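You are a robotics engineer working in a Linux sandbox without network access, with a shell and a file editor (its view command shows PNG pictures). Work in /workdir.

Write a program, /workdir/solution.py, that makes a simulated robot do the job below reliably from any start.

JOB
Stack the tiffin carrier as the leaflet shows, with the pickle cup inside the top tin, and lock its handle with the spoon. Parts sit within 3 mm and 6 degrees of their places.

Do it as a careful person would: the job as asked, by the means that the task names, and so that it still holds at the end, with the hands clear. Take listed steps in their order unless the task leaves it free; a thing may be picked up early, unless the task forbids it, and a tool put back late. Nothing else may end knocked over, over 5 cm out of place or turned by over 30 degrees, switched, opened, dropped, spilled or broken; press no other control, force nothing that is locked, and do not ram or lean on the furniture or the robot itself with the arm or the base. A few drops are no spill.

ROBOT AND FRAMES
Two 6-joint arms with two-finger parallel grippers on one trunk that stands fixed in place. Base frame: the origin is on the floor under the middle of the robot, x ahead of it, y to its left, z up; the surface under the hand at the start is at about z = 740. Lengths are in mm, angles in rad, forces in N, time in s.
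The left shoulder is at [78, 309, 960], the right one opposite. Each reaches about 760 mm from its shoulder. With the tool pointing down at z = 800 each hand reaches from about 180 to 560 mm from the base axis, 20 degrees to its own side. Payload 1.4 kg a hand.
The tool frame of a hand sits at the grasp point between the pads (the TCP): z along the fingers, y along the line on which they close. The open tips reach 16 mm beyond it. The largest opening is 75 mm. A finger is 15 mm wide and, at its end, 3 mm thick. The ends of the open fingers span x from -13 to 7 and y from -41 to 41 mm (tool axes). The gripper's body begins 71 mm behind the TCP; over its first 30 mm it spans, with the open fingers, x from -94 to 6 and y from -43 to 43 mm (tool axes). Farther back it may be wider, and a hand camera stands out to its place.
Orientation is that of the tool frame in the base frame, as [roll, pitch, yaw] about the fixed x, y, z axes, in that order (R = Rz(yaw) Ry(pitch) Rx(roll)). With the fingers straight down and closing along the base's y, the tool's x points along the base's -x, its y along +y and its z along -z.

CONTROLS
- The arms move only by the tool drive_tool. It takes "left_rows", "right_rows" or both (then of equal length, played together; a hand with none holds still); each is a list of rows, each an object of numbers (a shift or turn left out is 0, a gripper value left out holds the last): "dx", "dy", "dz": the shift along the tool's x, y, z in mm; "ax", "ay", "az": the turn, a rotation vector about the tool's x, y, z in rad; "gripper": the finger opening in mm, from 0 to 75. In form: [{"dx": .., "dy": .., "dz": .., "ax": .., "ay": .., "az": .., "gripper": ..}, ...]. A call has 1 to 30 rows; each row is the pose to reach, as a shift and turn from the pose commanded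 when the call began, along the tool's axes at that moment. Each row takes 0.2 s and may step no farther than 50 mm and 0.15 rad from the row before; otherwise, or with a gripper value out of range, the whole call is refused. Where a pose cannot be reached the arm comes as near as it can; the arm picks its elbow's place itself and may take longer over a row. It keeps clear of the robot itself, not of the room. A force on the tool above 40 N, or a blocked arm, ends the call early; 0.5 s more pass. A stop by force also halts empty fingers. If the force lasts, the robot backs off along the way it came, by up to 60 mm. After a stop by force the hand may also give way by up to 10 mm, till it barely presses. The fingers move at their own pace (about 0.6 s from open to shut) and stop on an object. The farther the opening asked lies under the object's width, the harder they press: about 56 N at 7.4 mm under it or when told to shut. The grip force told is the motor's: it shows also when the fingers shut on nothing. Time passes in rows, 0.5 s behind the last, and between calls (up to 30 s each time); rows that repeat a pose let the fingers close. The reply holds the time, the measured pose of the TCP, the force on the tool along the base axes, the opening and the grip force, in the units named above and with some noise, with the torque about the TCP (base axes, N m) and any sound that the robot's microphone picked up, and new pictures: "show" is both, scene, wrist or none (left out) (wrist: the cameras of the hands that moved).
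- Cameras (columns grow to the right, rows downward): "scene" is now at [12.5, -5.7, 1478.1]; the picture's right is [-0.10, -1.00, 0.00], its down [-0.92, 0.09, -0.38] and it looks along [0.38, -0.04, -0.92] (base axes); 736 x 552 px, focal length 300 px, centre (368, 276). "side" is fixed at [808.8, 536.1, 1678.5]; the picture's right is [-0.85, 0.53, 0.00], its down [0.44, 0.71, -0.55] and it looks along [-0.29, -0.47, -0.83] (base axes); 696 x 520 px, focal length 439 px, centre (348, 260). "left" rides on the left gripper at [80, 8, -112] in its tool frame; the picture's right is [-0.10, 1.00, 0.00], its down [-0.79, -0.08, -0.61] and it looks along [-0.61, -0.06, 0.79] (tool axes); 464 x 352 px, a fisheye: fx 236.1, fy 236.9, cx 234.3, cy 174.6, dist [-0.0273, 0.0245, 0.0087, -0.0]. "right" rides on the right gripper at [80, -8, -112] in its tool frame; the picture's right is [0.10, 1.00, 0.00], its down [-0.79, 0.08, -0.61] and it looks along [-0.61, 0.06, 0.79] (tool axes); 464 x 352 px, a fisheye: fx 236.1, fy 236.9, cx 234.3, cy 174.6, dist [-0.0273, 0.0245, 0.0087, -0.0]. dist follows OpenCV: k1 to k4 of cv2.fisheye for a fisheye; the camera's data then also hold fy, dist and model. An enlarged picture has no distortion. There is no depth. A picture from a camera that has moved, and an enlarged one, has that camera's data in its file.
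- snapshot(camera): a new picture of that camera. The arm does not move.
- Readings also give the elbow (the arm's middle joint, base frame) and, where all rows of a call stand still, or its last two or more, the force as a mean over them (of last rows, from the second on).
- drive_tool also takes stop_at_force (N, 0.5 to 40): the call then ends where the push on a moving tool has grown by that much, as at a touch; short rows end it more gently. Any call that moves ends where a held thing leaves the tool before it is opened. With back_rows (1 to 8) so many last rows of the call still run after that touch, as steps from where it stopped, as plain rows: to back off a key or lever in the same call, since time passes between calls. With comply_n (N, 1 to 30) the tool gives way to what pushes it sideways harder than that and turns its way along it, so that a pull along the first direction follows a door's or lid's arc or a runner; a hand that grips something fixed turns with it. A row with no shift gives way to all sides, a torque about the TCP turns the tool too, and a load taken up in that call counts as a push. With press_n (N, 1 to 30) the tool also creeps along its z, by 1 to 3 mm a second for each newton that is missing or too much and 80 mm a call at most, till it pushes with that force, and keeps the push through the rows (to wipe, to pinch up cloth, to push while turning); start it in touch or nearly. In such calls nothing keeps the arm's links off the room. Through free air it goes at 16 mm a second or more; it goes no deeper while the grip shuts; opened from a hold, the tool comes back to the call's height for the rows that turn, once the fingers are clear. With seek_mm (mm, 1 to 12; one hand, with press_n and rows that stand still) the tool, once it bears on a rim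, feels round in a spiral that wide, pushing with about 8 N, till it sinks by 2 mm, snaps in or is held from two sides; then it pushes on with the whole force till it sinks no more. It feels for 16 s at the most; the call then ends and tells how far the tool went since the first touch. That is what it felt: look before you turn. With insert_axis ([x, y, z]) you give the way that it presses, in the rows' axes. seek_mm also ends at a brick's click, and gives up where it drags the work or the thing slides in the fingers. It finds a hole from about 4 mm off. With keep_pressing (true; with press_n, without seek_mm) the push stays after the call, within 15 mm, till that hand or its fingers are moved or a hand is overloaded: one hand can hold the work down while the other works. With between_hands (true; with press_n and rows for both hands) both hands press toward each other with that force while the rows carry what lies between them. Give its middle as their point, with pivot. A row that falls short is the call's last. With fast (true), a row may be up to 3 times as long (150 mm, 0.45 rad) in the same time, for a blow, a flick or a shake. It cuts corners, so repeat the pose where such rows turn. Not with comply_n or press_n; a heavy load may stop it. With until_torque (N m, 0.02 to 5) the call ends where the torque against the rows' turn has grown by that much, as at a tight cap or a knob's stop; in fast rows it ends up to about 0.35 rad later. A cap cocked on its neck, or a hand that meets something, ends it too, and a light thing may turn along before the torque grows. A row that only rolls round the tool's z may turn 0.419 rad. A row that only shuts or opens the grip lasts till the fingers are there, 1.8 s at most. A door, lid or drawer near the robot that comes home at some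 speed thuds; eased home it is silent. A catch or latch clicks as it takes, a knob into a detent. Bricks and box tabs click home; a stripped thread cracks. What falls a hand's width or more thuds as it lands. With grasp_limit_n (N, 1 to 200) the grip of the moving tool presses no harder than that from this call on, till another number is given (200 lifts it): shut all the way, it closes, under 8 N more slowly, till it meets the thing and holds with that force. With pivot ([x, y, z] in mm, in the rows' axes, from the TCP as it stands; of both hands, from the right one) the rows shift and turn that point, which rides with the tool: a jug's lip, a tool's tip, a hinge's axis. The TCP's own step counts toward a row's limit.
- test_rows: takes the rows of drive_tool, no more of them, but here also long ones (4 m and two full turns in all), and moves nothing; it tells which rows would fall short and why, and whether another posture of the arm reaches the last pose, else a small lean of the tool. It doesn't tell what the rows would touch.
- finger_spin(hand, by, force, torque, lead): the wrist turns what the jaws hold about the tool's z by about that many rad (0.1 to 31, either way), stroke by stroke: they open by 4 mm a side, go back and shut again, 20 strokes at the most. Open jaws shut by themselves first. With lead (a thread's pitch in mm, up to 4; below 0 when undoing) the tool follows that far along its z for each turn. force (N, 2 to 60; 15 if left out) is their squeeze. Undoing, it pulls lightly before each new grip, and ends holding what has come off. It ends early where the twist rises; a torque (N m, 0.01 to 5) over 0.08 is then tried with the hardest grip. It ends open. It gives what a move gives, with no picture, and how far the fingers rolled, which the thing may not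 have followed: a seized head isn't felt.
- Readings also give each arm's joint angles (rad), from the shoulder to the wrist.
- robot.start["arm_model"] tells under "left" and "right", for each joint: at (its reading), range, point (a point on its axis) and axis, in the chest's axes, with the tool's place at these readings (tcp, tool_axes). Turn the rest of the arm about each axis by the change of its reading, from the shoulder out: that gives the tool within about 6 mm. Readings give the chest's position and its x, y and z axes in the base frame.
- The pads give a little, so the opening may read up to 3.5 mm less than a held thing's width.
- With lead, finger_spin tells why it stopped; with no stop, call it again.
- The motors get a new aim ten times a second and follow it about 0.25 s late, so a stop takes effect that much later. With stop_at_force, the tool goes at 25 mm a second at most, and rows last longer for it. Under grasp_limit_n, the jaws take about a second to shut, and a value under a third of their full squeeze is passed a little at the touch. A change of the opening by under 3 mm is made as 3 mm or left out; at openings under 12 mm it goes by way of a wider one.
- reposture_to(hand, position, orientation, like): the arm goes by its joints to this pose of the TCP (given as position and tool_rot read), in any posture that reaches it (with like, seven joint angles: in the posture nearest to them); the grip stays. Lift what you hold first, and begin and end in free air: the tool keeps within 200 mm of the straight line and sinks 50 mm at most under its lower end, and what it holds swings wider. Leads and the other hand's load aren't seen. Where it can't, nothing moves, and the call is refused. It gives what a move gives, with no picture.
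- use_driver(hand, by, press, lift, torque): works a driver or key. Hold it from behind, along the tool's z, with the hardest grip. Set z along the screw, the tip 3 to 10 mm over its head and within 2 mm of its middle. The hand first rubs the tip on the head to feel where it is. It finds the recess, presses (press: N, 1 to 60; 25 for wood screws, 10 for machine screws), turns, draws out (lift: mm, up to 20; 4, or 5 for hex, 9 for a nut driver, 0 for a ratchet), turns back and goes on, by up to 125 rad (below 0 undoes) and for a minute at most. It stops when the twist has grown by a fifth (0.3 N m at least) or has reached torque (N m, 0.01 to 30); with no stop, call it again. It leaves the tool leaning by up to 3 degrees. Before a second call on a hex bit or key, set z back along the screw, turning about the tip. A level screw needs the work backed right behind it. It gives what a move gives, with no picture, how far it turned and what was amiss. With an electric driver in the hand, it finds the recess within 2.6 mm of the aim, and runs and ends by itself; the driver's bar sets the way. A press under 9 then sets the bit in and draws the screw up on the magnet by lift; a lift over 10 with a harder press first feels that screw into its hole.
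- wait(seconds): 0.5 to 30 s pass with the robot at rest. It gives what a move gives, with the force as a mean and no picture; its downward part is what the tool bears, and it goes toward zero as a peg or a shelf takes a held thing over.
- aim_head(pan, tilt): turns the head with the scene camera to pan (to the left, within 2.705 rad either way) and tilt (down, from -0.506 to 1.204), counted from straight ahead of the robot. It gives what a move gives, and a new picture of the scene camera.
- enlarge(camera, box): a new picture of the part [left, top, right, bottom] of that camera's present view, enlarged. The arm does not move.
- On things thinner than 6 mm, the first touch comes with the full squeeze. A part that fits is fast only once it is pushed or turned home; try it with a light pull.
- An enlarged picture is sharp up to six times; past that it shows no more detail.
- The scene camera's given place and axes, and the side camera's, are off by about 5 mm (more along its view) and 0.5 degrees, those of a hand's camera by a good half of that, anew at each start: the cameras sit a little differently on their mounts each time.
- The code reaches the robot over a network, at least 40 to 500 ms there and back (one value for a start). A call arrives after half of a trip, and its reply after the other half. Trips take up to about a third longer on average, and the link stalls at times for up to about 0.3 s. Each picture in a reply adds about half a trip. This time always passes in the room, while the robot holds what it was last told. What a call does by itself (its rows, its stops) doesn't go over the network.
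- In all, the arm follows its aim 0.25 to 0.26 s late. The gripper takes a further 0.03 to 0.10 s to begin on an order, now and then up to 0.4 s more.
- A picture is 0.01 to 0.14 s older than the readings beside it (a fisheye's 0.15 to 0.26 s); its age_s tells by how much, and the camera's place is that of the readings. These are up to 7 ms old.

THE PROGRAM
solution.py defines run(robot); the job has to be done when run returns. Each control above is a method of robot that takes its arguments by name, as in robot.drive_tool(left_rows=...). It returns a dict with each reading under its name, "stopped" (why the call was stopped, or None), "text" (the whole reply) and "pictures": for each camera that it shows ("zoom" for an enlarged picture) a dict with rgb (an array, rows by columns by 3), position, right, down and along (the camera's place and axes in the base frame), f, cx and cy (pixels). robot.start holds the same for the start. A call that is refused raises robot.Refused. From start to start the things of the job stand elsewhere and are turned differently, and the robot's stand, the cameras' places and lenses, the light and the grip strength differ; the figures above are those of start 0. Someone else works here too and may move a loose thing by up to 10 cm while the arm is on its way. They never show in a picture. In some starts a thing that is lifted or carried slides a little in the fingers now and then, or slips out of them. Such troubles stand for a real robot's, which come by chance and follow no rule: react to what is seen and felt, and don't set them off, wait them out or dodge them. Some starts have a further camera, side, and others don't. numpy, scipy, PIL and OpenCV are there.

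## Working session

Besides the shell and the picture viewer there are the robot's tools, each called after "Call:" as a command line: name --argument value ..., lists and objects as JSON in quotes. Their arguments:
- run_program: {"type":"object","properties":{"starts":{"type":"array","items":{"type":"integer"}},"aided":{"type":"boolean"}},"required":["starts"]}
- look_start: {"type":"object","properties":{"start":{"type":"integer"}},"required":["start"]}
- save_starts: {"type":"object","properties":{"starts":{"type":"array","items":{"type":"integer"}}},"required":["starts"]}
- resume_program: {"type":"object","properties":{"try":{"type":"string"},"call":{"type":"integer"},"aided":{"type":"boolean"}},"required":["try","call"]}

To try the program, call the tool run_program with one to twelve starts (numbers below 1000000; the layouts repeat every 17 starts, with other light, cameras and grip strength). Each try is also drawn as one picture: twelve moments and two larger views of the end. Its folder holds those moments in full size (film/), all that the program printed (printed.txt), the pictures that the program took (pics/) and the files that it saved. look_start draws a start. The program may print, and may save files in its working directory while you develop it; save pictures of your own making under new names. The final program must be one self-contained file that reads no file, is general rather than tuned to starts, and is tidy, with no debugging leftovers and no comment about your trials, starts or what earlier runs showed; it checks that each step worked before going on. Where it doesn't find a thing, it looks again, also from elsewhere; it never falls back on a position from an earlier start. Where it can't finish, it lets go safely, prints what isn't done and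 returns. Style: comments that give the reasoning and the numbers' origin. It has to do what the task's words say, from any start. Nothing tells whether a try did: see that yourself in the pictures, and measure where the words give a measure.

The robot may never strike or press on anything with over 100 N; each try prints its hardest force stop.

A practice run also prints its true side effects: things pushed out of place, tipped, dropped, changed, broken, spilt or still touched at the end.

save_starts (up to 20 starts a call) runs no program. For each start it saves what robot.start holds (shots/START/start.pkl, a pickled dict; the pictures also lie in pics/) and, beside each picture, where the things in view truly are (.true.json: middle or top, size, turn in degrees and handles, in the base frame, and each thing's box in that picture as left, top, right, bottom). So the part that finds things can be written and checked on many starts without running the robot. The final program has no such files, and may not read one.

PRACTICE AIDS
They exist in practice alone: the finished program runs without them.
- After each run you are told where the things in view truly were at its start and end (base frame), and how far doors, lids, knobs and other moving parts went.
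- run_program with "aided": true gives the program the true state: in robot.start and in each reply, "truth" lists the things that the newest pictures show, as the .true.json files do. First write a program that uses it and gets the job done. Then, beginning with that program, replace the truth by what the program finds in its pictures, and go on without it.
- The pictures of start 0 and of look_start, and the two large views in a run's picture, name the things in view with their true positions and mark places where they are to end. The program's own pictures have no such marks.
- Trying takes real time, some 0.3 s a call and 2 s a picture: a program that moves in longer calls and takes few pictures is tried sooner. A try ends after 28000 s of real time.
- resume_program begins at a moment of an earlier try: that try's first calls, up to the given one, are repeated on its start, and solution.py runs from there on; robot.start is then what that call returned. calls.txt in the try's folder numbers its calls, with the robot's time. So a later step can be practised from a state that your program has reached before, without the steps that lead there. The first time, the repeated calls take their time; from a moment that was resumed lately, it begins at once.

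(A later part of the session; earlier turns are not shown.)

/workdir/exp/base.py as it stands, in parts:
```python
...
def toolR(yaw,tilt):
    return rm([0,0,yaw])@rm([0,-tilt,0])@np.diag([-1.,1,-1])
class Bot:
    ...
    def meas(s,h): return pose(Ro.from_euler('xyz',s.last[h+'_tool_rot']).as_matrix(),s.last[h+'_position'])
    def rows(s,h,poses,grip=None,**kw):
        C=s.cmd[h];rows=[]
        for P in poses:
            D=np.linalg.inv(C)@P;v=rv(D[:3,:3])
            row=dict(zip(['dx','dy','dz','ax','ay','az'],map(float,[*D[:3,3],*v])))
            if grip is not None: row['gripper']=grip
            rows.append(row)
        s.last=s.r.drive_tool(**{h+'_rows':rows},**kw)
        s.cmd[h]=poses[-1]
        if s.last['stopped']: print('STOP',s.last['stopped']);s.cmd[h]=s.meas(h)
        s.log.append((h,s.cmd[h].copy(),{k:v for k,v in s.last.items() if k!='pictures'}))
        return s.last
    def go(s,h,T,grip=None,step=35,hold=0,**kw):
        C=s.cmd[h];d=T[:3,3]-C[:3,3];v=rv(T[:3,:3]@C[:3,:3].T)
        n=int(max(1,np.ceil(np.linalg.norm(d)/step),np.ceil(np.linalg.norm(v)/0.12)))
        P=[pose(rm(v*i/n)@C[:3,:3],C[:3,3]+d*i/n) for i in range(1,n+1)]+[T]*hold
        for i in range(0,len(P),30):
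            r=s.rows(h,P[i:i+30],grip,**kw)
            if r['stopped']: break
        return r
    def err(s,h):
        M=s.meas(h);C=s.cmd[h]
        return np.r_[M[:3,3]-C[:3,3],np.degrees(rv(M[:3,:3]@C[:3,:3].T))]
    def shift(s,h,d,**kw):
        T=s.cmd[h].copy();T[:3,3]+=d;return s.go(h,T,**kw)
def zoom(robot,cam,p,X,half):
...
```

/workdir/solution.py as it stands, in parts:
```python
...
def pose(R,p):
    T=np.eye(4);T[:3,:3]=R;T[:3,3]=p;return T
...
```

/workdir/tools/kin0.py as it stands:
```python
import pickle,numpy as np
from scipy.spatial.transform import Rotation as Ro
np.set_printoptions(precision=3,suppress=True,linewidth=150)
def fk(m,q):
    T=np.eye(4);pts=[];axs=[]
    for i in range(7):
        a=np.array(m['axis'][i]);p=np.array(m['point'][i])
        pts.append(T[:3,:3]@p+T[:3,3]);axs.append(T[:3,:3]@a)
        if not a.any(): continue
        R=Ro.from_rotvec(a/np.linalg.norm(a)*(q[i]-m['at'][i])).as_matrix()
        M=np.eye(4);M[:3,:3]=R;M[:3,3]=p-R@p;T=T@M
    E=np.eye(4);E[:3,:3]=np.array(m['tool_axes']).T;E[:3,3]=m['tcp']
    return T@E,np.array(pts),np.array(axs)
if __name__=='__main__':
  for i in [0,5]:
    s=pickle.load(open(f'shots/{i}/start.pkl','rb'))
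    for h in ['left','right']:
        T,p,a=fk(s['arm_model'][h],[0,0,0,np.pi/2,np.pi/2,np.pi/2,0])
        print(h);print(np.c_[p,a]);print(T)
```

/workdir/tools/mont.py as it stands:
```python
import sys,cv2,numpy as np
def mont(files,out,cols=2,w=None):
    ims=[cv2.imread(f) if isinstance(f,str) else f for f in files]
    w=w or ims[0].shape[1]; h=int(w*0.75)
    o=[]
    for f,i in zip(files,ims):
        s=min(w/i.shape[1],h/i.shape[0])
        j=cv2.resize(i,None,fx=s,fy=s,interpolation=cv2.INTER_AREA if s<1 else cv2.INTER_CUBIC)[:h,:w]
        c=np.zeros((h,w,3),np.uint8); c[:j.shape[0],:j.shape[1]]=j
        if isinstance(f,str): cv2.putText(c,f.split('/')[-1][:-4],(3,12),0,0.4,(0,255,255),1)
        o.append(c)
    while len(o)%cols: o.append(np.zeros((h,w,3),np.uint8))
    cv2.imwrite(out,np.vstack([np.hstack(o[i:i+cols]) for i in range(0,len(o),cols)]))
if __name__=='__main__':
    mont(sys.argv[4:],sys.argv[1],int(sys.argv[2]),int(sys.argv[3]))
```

View /workdir/view/a.png

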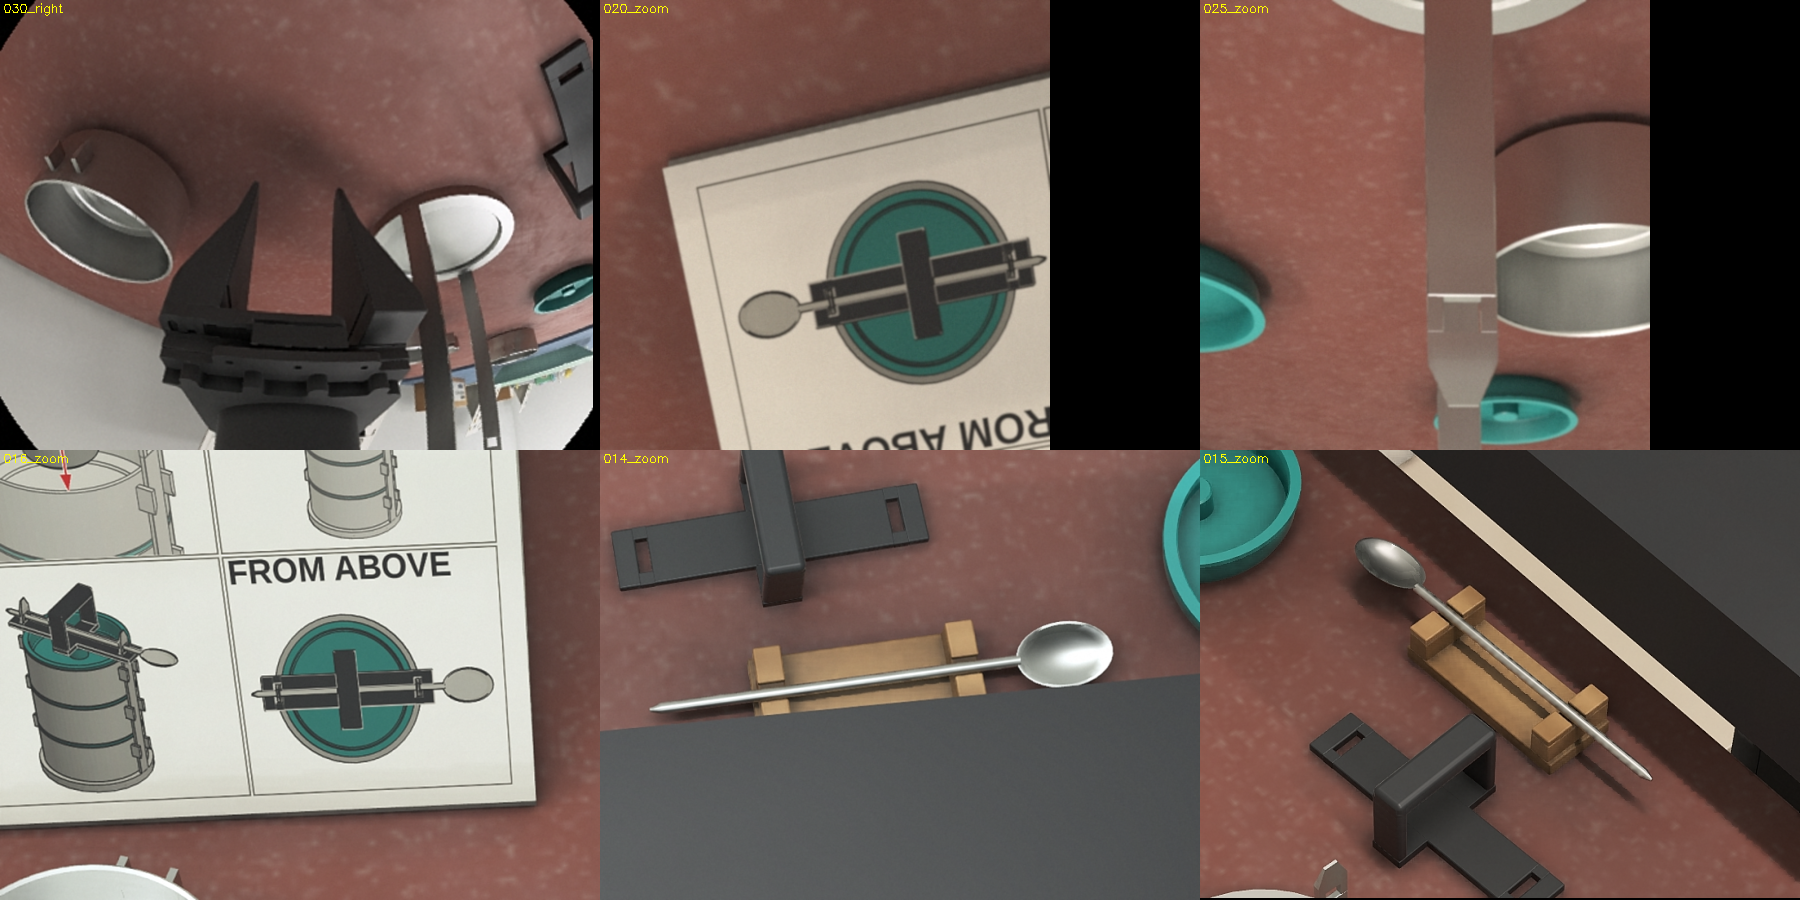

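```bash
cd /workdir
cat > tools/v.py <<'EOF'
import json,cv2,numpy as np
from scipy.ndimage import map_coordinates
from scipy.optimize import least_squares
np.set_printoptions(precision=2,suppress=True,linewidth=170)
class V:
    def __init__(s,f):
        j=json.load(open(f[:-4]+'.json'));s.j=j;s.bgr=cv2.imread(f);s.p=np.array(j['position']);s.R=np.array([j['right'],j['down'],j['along']]).T
        s.f=j['f'];s.c=np.array([j['cx'],j['cy']])-.5
    def pr(s,X):
        d=(np.asarray(X,float)-s.p)@s.R;return d[...,:2]/d[...,2:]*s.f+s.c
    def on(s,uv,z):
        d=s.R@np.r_[(np.array(uv)-s.c)/s.f,1];return s.p+d*(z-s.p[2])/d[2]
    def rect(s,o,a,b,ra,rb,k,grid=5):
        u=np.arange(ra[0],ra[1],1/k);v=np.arange(rb[1],rb[0],-1/k)
        X=np.array(o)+u[None,:,None]*np.array(a)+v[:,None,None]*np.array(b)
        m=s.pr(X).astype(np.float32);im=cv2.remap(s.bgr,m[...,0],m[...,1],cv2.INTER_CUBIC)
        ov=im.copy()
        for g in range(int(np.ceil(ra[0]/grid))*grid,int(ra[1])+1,grid):
            x=int(round((g-ra[0])*k));cv2.line(ov,(x,0),(x,9999),(0,255,255),1)
        for g in range(int(np.ceil(rb[0]/grid))*grid,int(rb[1])+1,grid):
            y=int(round((rb[1]-g)*k));cv2.line(ov,(0,y),(9999,y),(0,255,255),1)
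        im=cv2.addWeighted(im,.8,ov,.2,0)
        for g in range(int(np.ceil(ra[0]/grid/2))*grid*2,int(ra[1])+1,grid*2): cv2.putText(im,str(g),(int((g-ra[0])*k),10),0,.35,(0,255,255))
        for g in range(int(np.ceil(rb[0]/grid/2))*grid*2,int(rb[1])+1,grid*2): cv2.putText(im,str(g),(0,int((rb[1]-g)*k)),0,.35,(0,255,255))
        return im
    def circle(s,c,r,sign,free='xyr',span=(12,6,3,2),ang=None,ch=1):
        c=np.array(c,float);a=np.radians(np.arange(0,360,2.) if ang is None else ang);e=np.c_[np.cos(a),np.sin(a),0*a]
        g=cv2.GaussianBlur(s.bgr[...,ch].astype(np.float32),(0,0),.6)
        for sp in span:
            P=s.pr(c+r*e);t=s.pr(c+r*e+.1*np.c_[-e[:,1],e[:,0],0*a])-P;n=np.c_[-t[:,1],t[:,0]];n/=np.linalg.norm(n,axis=1)[:,None]
            n*=np.sign(((s.pr(c+(r+.1)*e)-P)*n).sum(1))[:,None]
            k=np.arange(-sp,sp+.01,.1);Q=P[:,None]+k[None,:,None]*n[:,None]
            I=map_coordinates(g,[Q[...,1],Q[...,0]],order=3,mode='nearest');G=-sign*np.gradient(I,axis=1)
            E=P+k[G.argmax(1)][:,None]*n
            def un(x):
                d=dict(zip(free,x));return c+[d.get('x',0),d.get('y',0),d.get('z',0)],r+d.get('r',0)
            def res(x):
                cc,rr=un(x);return ((s.pr(cc+rr*e)-E)*n).sum(1)
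            o=least_squares(res,np.zeros(len(free)),loss='cauchy',f_scale=sp/6);c,r=un(o.x)
        return c,r,np.median(abs(o.fun))
EOF
cat > tools/m1.py <<'EOF'
import sys;sys.path.insert(0,'tools')
from v import *
P='runs/006_start4/pics/'
out=[]
for f in ('006','007'):
    v=V(P+f+'_zoom.png');c,r,e=v.circle([464,-195,788],55,1,span=(40,25,12,6,3,2));print('tin',c,r,e,v.p)
    print(' inner',v.circle(c,53.3,-1,'r',span=(2,2)))
    az=np.degrees(np.arctan2(*(c-v.p)[1::-1]))
    print(' floor',v.circle(c-[0,0,43],45.8,-1,'zr',span=(5,3,2),ang=az+np.arange(-90,90,2.)),v.circle(c-[0,0,46],45.8,1,'zr',span=(5,3,2),ang=az+np.arange(-90,90,2.)))
    a=np.radians(39);ex=np.array([np.cos(a),np.sin(a),0]);ey=np.array([-ex[1],ex[0],0])
    out.append(np.hstack([v.rect(c-[0,0,6],ex,ey,(-72,-47),(-20,20),10),v.rect(c-[0,0,6],ex,ey,(47,72),(-20,20),10)]))
top=np.hstack(out)
for f in ('008','009'):
    v=V(P+f+'_zoom.png');c,r,e=v.circle([299,211,760],55,1,span=(40,25,12,6,3,2));print('lid',c,r,e)
    print(' inner',v.circle(c,48,-1,'r',span=(5,2)),'knob',v.circle(c-[0,0,5],9,1,'zr',span=(8,4,2)))
for f in ('010','011'):
    v=V(P+f+'_zoom.png');c,r,e=v.circle([516,279,763],22.7,1,span=(40,25,12,6,3,2));print('cup',c,r,e)
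out=[]
for f in ('004','005'):
    v=V(P+f+'_zoom.png');c,r,e=v.circle([403,-30,748],60,1,span=(40,25,12,6,3,2));print('frame',c,r,e)
    print(' inner',v.circle(c,49,-1,'r',span=(5,2)))
    a=np.radians(-91);ex=np.array([np.cos(a),np.sin(a),0]);ey=np.array([-ex[1],ex[0],0])
    if f=='005':
      for s in (-1,1): out.append(v.rect(c-[0,0,8]+s*57.5*ex,ey,[0,0,1],(-12.5,12.5),(142,182),10))
    else:
      for s in (-1,1): out.append(v.rect(c-[0,0,8],ex,[0,0,1],(s*57.5-12.5,s*57.5+12.5),(142,182),10))
cv2.imwrite('view/a.png',np.vstack([top,np.hstack(out)]))
EOF
python3 tools/m1.py
```

```text
tin [ 463.58 -185.29  788.  ] 54.73512497281302 0.2854055491454056 [  11.    -5.3 1476.8]
 inner (array([ 463.58, -185.29,  788.  ]), np.float64(52.66779167455765), np.float64(0.3237101337526824))
 floor (array([ 463.58, -185.29,  745.76]), np.float64(46.01708040804511), np.float64(0.3750665842205289)) (array([ 463.58, -185.29,  745.96]), np.float64(44.633498791927444), np.float64(0.5373290625619147))
tin [ 460.65 -201.47  788.  ] 55.35170260316885 0.19130731146287477 [ 740.9  475.9 1713. ]
 inner (array([ 460.65, -201.47,  788.  ]), np.float64(53.36941752230623), np.float64(0.31241223142195307))
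 floor (array([ 460.65, -201.47,  746.3 ]), np.float64(46.41608112832988), np.float64(0.10560158185956166)) (array([ 460.65, -201.47,  745.09]), np.float64(45.19613230054374), np.float64(0.10406318612295311))
lid [297.02 221.37 760.  ] 55.42176550317183 0.10587070539497698
 inner (array([297.02, 221.37, 760.  ]), np.float64(49.72158963758846), np.float64(0.19456831697352395)) knob (array([297.02, 221.37, 753.57]), np.float64(9.752030662798953), np.float64(0.3059034228274136))
lid [293.75 206.94 760.  ] 55.453936128419045 0.10154867557993354
 inner (array([293.75, 206.94, 760.  ]), np.float64(49.82183527281387), np.float64(0.13589804992836813)) knob (array([293.75, 206.94, 753.68]), np.float64(9.785784953330873), np.float64(0.26654212103225466))
cup [513.43 291.09 763.  ] 23.138822975248782 0.1044117922692627
cup [511.92 276.28 763.  ] 23.008724507286715 0.17240871895709947
frame [402.45 -20.2  748.  ] 60.187052109244036 0.20444622532291087
 inner (array([402.45, -20.2 , 748.  ]), np.float64(49.591705341467524), np.float64(0.11482309104574835))
frame [397.85 -36.06 748.  ] 60.54779095746832 0.2024492547831665
 inner (array([397.85, -36.06, 748.  ]), np.float64(49.83711788488175), np.float64(0.21888136140764994))
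```

View /workdir/view/a.png

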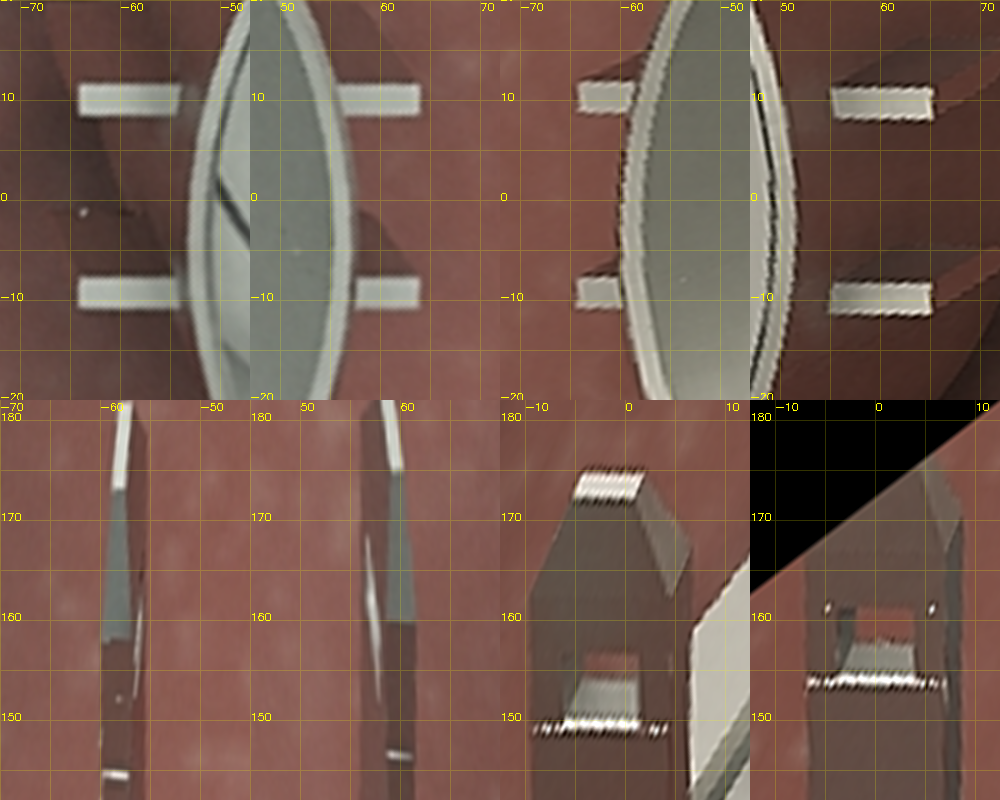

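```bash
cd /workdir; python3 - <<'EOF'
s=open('exp/base.py').read()
s=s.replace("if s.last['stopped']: print('STOP',s.last['stopped']);s.cmd[h]=s.meas(h)",
"""odd=[l for l in s.last['text'].split('\\n') if not l.startswith(('left_','right_','chest','head','time')) and 'joints allow' not in l]
        if odd: print('ODD',odd)
        if s.last['stopped'] or 'out of reach' in s.last['text']: print('STOP',s.last['stopped']);s.cmd[h]=s.meas(h)""")
open('exp/base.py','w').write(s)
EOF
cat > exp/e5.py <<'EOF'
def run(robot):
  b=Bot(robot)
  try:
    S=robot.start['pictures']['scene'];D=robot.start['pictures']['side']
    def look(X,half):
        p=robot.snapshot(camera='left')['pictures']['left']
        zoom(robot,'left',p,X,half)
    def find(name,near):
        T=robot.snapshot(camera='side')['truth']
        return min([t for t in T if t['name']==name],key=lambda t:np.hypot(t['centre'][0]-near[0],t['centre'][1]-near[1]))
    b.go('left',pose(toolR(-1.57,0.9),[300,60,1000]))
    h='right'
    for op in (75,0):
        b.go(h,pose(toolR(0,0),[280,-100,960]),grip=op,hold=4);look([300,-100,1020],110);look([280,-100,965],35)
    for op in (75,30,0):
        b.go(h,pose(toolR(-1.57,0),[300,-100,960]),grip=op,hold=4);look([300,-100,1010],80)
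    def show(X,yaw,op,dz):
        b.go(h,pose(toolR(yaw,0.),[X[0],X[1],900]),grip=op)
        b.go(h,pose(toolR(yaw,0.),X),step=15,hold=1)
        b.shift(h,-b.err(h)[:3],hold=1,show='wrist')
        r=b.shift(h,[0,0,0],grip=0,hold=4);print('open',r['right_opening'],r['right_position'],r['right_wrist_force']);C=b.cmd[h]
        b.go(h,pose(toolR(yaw,0.),[X[0],X[1],900]))
        r=b.go(h,pose(toolR(0,0.),[300,-100,1000+dz]),hold=3,show='both');print(r['right_position'],r['right_tool_rot'],[t for t in r['truth'] if t['centre'][2]>880])
        look([300,-100,1000],75)
        b.go(h,pose(toolR(yaw,0.),[X[0],X[1],900]))
        b.go(h,C,step=15);b.shift(h,[0,0,0],grip=op,hold=4);b.shift(h,[0,0,160])
    t=find('tiffin tin',[451,-160]);b.go(h,pose(toolR(0,0),[t['centre'][0],t['centre'][1]-54,860]))
    t=find('tiffin tin',[451,-160]);print(t)
    show([t['centre'][0],t['centre'][1]-54,778],0,40,15)
    t=find('tin lid',[514,-344]);b.go(h,pose(toolR(0,0),[t['centre'][0],t['centre'][1],860]))
    t=find('tin lid',[514,-344]);print(t)
    show([t['centre'][0],t['centre'][1],758],0,45,0)
  finally:
    pickle.dump(b.log,open('log.pkl','wb'))
EOF
cat exp/base.py exp/e5.py > solution.py
```

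```text
(no output)
```

Call:
run_program --starts '[13]' --aided true

```text
start 13: the program ran to its end; ended at 62 s after 50 calls; force stops 0; side effects: none; picture: runs/008_start13/film.png
truly, at the start (base frame, mm): tiffin frame middle [461.0, 11.0, 829.0], turned -72.0 degrees; tiffin tin middle [453.0, 188.0, 764.0], turned -91.0 degrees; tin lid middle [261.0, 190.0, 750.0], turned -110.0 degrees; tiffin tin middle [451.0, -160.0, 764.0], turned -169.0 degrees; tin lid middle [271.0, -287.0, 750.0], turned -78.0 degrees; tiffin tin middle [281.0, 419.0, 764.0], turned -106.0 degrees; tin lid middle [514.0, -344.0, 750.0], turned -65.0 degrees; pickle cup middle [411.0, 324.0, 752.0], turned -102.0 degrees; carrying handle middle [312.0, -90.0, 763.0], turned 107.0 degrees; locking spoon middle [188.0, 3.0, 761.0], turned -93.0 degrees; spoon rest middle [189.0, 8.0, 752.0], turned -93.0 degrees; leaflet middle [674.0, 296.0, 873.0], turned -97.0 degrees
truly, at the end (base frame, mm): tiffin frame middle [461.0, 11.0, 829.0], turned -72.0 degrees; tiffin tin middle [453.0, 188.0, 764.0], turned -91.0 degrees; tin lid middle [261.0, 190.0, 750.0], turned -110.0 degrees; tiffin tin middle [456.0, -164.0, 764.0], turned -176.0 degrees; tin lid middle [271.0, -287.0, 750.0], turned -78.0 degrees; tiffin tin middle [281.0, 419.0, 764.0], turned -106.0 degrees; tin lid middle [514.0, -346.0, 750.0], turned -64.0 degrees; pickle cup middle [411.0, 324.0, 752.0], turned -102.0 degrees; carrying handle middle [312.0, -90.0, 763.0], turned 107.0 degrees; locking spoon middle [188.0, 3.0, 761.0], turned -93.0 degrees; spoon rest middle [189.0, 8.0, 752.0], turned -93.0 degrees; stock carton middle [770.0, -500.0, 795.0], turned -87.0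 degrees
ODD ['right hand out of reach, approached as far as the arm can: row 14 (row 14: joint 6 at its end (1 is at the shoulder); short by 1.0 mm and 0.087 rad)']
STOP None
ODD ['right hand out of reach, approached as far as the arm can: row 1 (row 1: joint 6 at its end (1 is at the shoulder); short by 3.0 mm and 0.087 rad)']
STOP None
ODD ['right hand out of reach, approached as far as the arm can: row 1 (row 1: joint 6 at its end (1 is at the shoulder); short by 2.0 mm and 0.07 rad)']
STOP None
{'name': 'tiffin tin', 'centre': [451.0, -160.0, 764.0], 'size': [128.0, 110.0, 48.0], 'yaw': -169.0, 'tilt': 0, 'foot_top_z': [740.0, 788.0]}
open 3.6 [450.8, -213.4, 777.3] [-0.3, -0.2, 2.6]
[301.5, -100.9, 1008.7] [-3.136, -0.017, 3.138] [{'name': 'tiffin tin', 'centre': [308.0, -46.0, 994.0], 'size': [128.0, 110.0, 48.0], 'yaw': -176.0, 'tilt': 4, 'foot_top_z': [965.0, 1023.0]}]
{'name': 'tin lid', 'centre': [514.0, -344.0, 750.0], 'size': [110.0, 110.0, 20.0], 'yaw': -65.0, 'tilt': 0, 'foot_top_z': [740.0, 760.0]}
open 18.4 [513.8, -345.0, 758.7] [5.4, -0.7, 3.0]
[299.7, -102.0, 995.4] [3.138, -0.019, 3.138] [{'name': 'tin lid', 'centre': [300.0, -100.0, 984.0], 'size': [110.0, 110.0, 20.0], 'yaw': -64.0, 'tilt': 2, 'foot_top_z': [972.0, 997.0]}]
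```

```bash
cd /workdir; P=runs/008_start13/pics; ls $P | grep png | tr '\n' ' '; python3 - <<'EOF'
import cv2,glob,numpy as np
F=sorted(glob.glob('/workdir/runs/008_start13/pics/*zoom.png'))
I=[]
for f in F:
    i=cv2.imread(f)[::-1,::-1].copy();cv2.putText(i,f[-12:-4],(3,12),0,.5,(0,255,255));I.append(i)
cv2.imwrite('/workdir/view/a.png',np.vstack([np.hstack(I[i:i+3]) for i in (0,3,6)]))
EOF
```

```text
000_left.png 000_right.png 000_scene.png 000_side.png 004_left.png 005_zoom.png 006_left.png 007_zoom.png 009_left.png 010_zoom.png 011_left.png 012_zoom.png 015_left.png 016_zoom.png 018_left.png 019_zoom.png 021_left.png 022_zoom.png 023_side.png 026_side.png 029_right.png 033_right.png 033_scene.png 034_left.png 035_zoom.png 041_side.png 043_side.png 047_right.png 050_right.png 050_scene.png 051_left.png 052_zoom.png 
```

View /workdir/view/a.png

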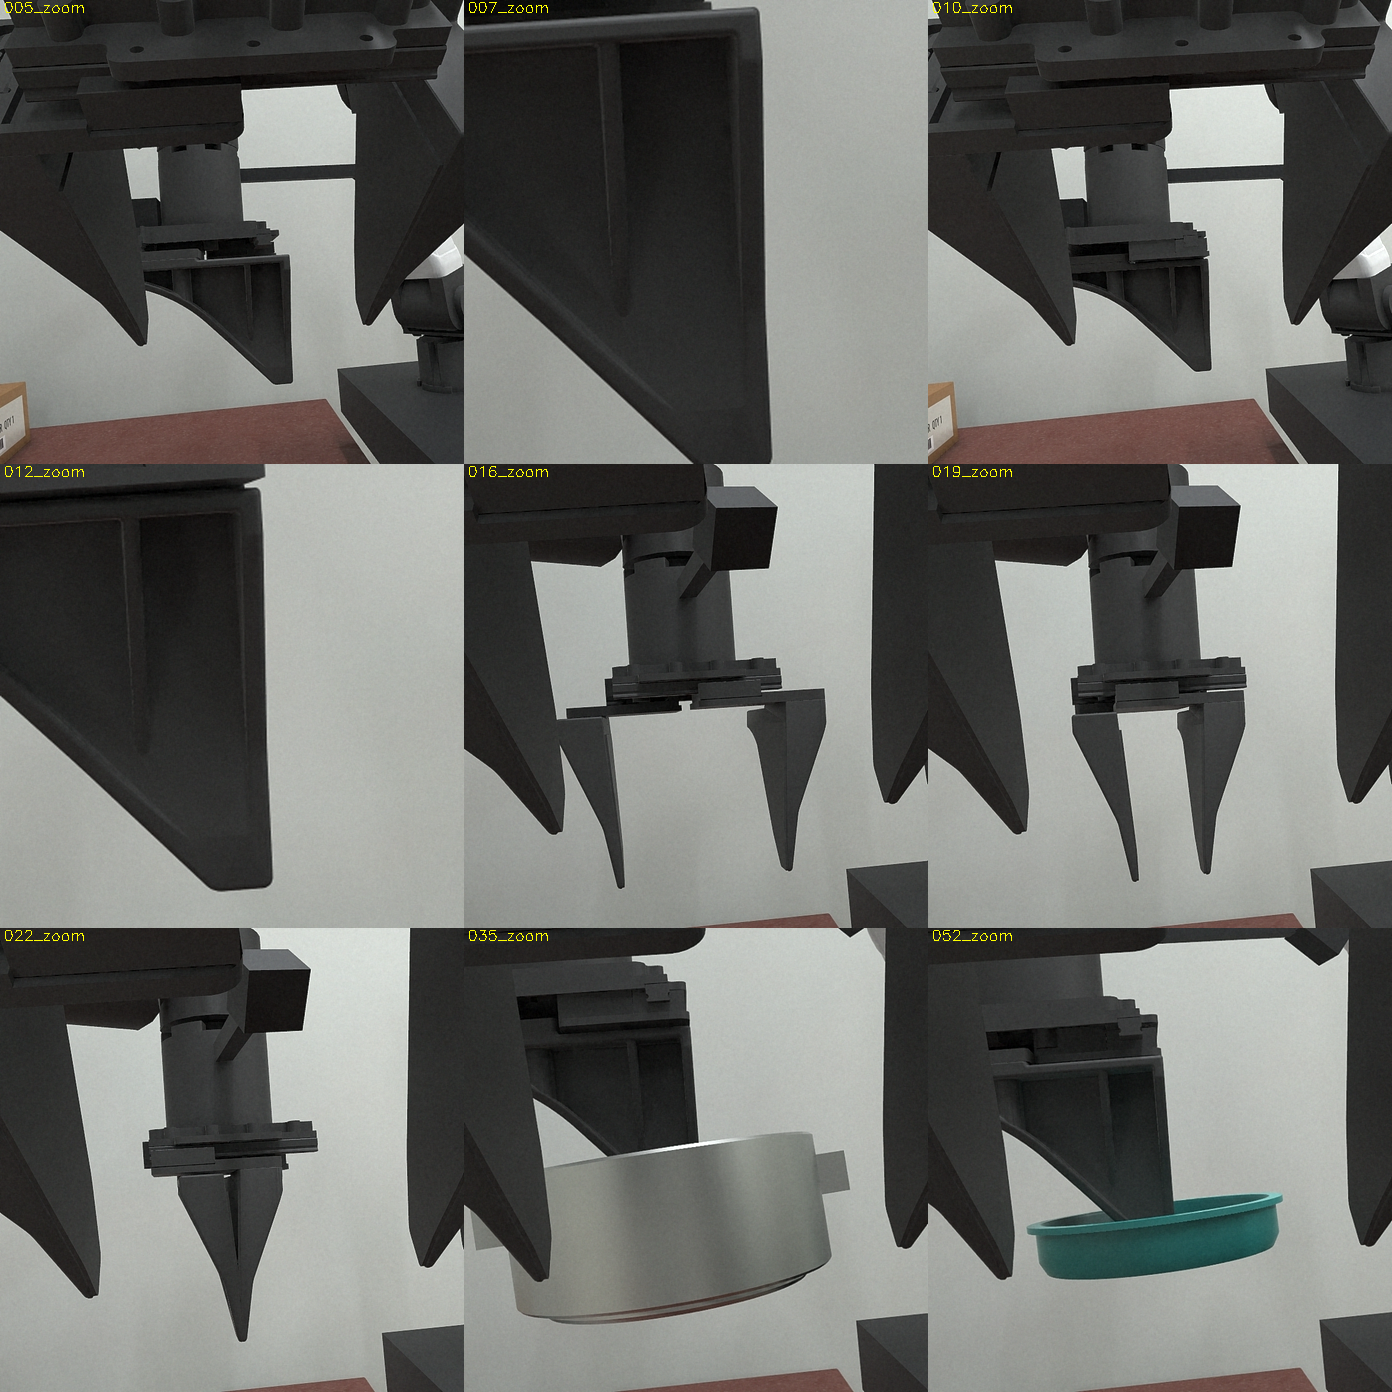

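```bash
cd /workdir; cat > tools/m2.py <<'EOF'
import sys;sys.path.insert(0,'tools')
from v import *
import pickle
from scipy.spatial.transform import Rotation as Ro
P='runs/008_start13/pics/'
L=pickle.load(open('runs/008_start13/log.pkl','rb'))
def T(i): r=L[i][2];return np.array(r['right_position']),Ro.from_euler('xyz',r['right_tool_rot']).as_matrix()
def br(v): v.bgr=(255*(v.bgr/255)**.6).astype(np.uint8);return v
p,R=T(2);a=br(V(P+'010_zoom.png')).rect(p,R[:,0],-R[:,2],(-110,100),(-30,200),3,10)
p,R=T(4);b=br(V(P+'019_zoom.png')).rect(p,R[:,1],-R[:,2],(-80,80),(-30,200),3,10)
p,R=T(2);c=br(V(P+'012_zoom.png')).rect(p,R[:,0],-R[:,2],(-40,30),(-30,85),6,5)
cv2.imwrite('view/a.png',np.hstack([a,b,c[:690]]))
P='runs/006_start4/pics/'
def ax(d): a=np.radians(d);return np.array([np.cos(a),np.sin(a),0]),np.array([-np.sin(a),np.cos(a),0])
ex,ey=ax(-86)
v=br(V(P+'012_zoom.png'));a=v.rect([273.5,-49.5,744],ex,ey,(-80,80),(-40,40),6);b=v.rect([273.5,-49.5,786],ex,ey,(-30,30),(-40,40),6)
ex,ey=ax(-88)
v=V(P+'014_zoom.png');c=v.rect([197.5,-89.5,761],ex,ey,(-110,110),(-20,20),6)
v=V(P+'015_zoom.png');d=v.rect([192.5,-106,761],ex,ey,(-110,110),(-30,30),6)
cv2.imwrite('view/b.png',np.vstack([np.hstack([a,b])[:,:1320],c[:,:1320],d[:,:1320]]))
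EOF
python3 tools/m2.py; python3 -c "
import json
for i in range(17):
  print([(t['tilt'],t['foot_top_z']) for t in json.load(open(f'/workdir/shots/{i}/pics/000_scene.true.json'))['things'] if 'locking' in t['name']],end='')"
```

```text
[(15, [754.0, 768.0])][(15, [754.0, 768.0])][(15, [754.0, 768.0])][(15, [754.0, 768.0])][(15, [754.0, 768.0])][(15, [754.0, 768.0])][(15, [754.0, 768.0])][(15, [754.0, 768.0])][(15, [754.0, 768.0])][(15, [754.0, 768.0])][(15, [754.0, 768.0])][(15, [754.0, 768.0])][(15, [754.0, 768.0])][(15, [754.0, 768.0])][(15, [754.0, 768.0])][(15, [754.0, 768.0])][(15, [754.0, 768.0])]
```

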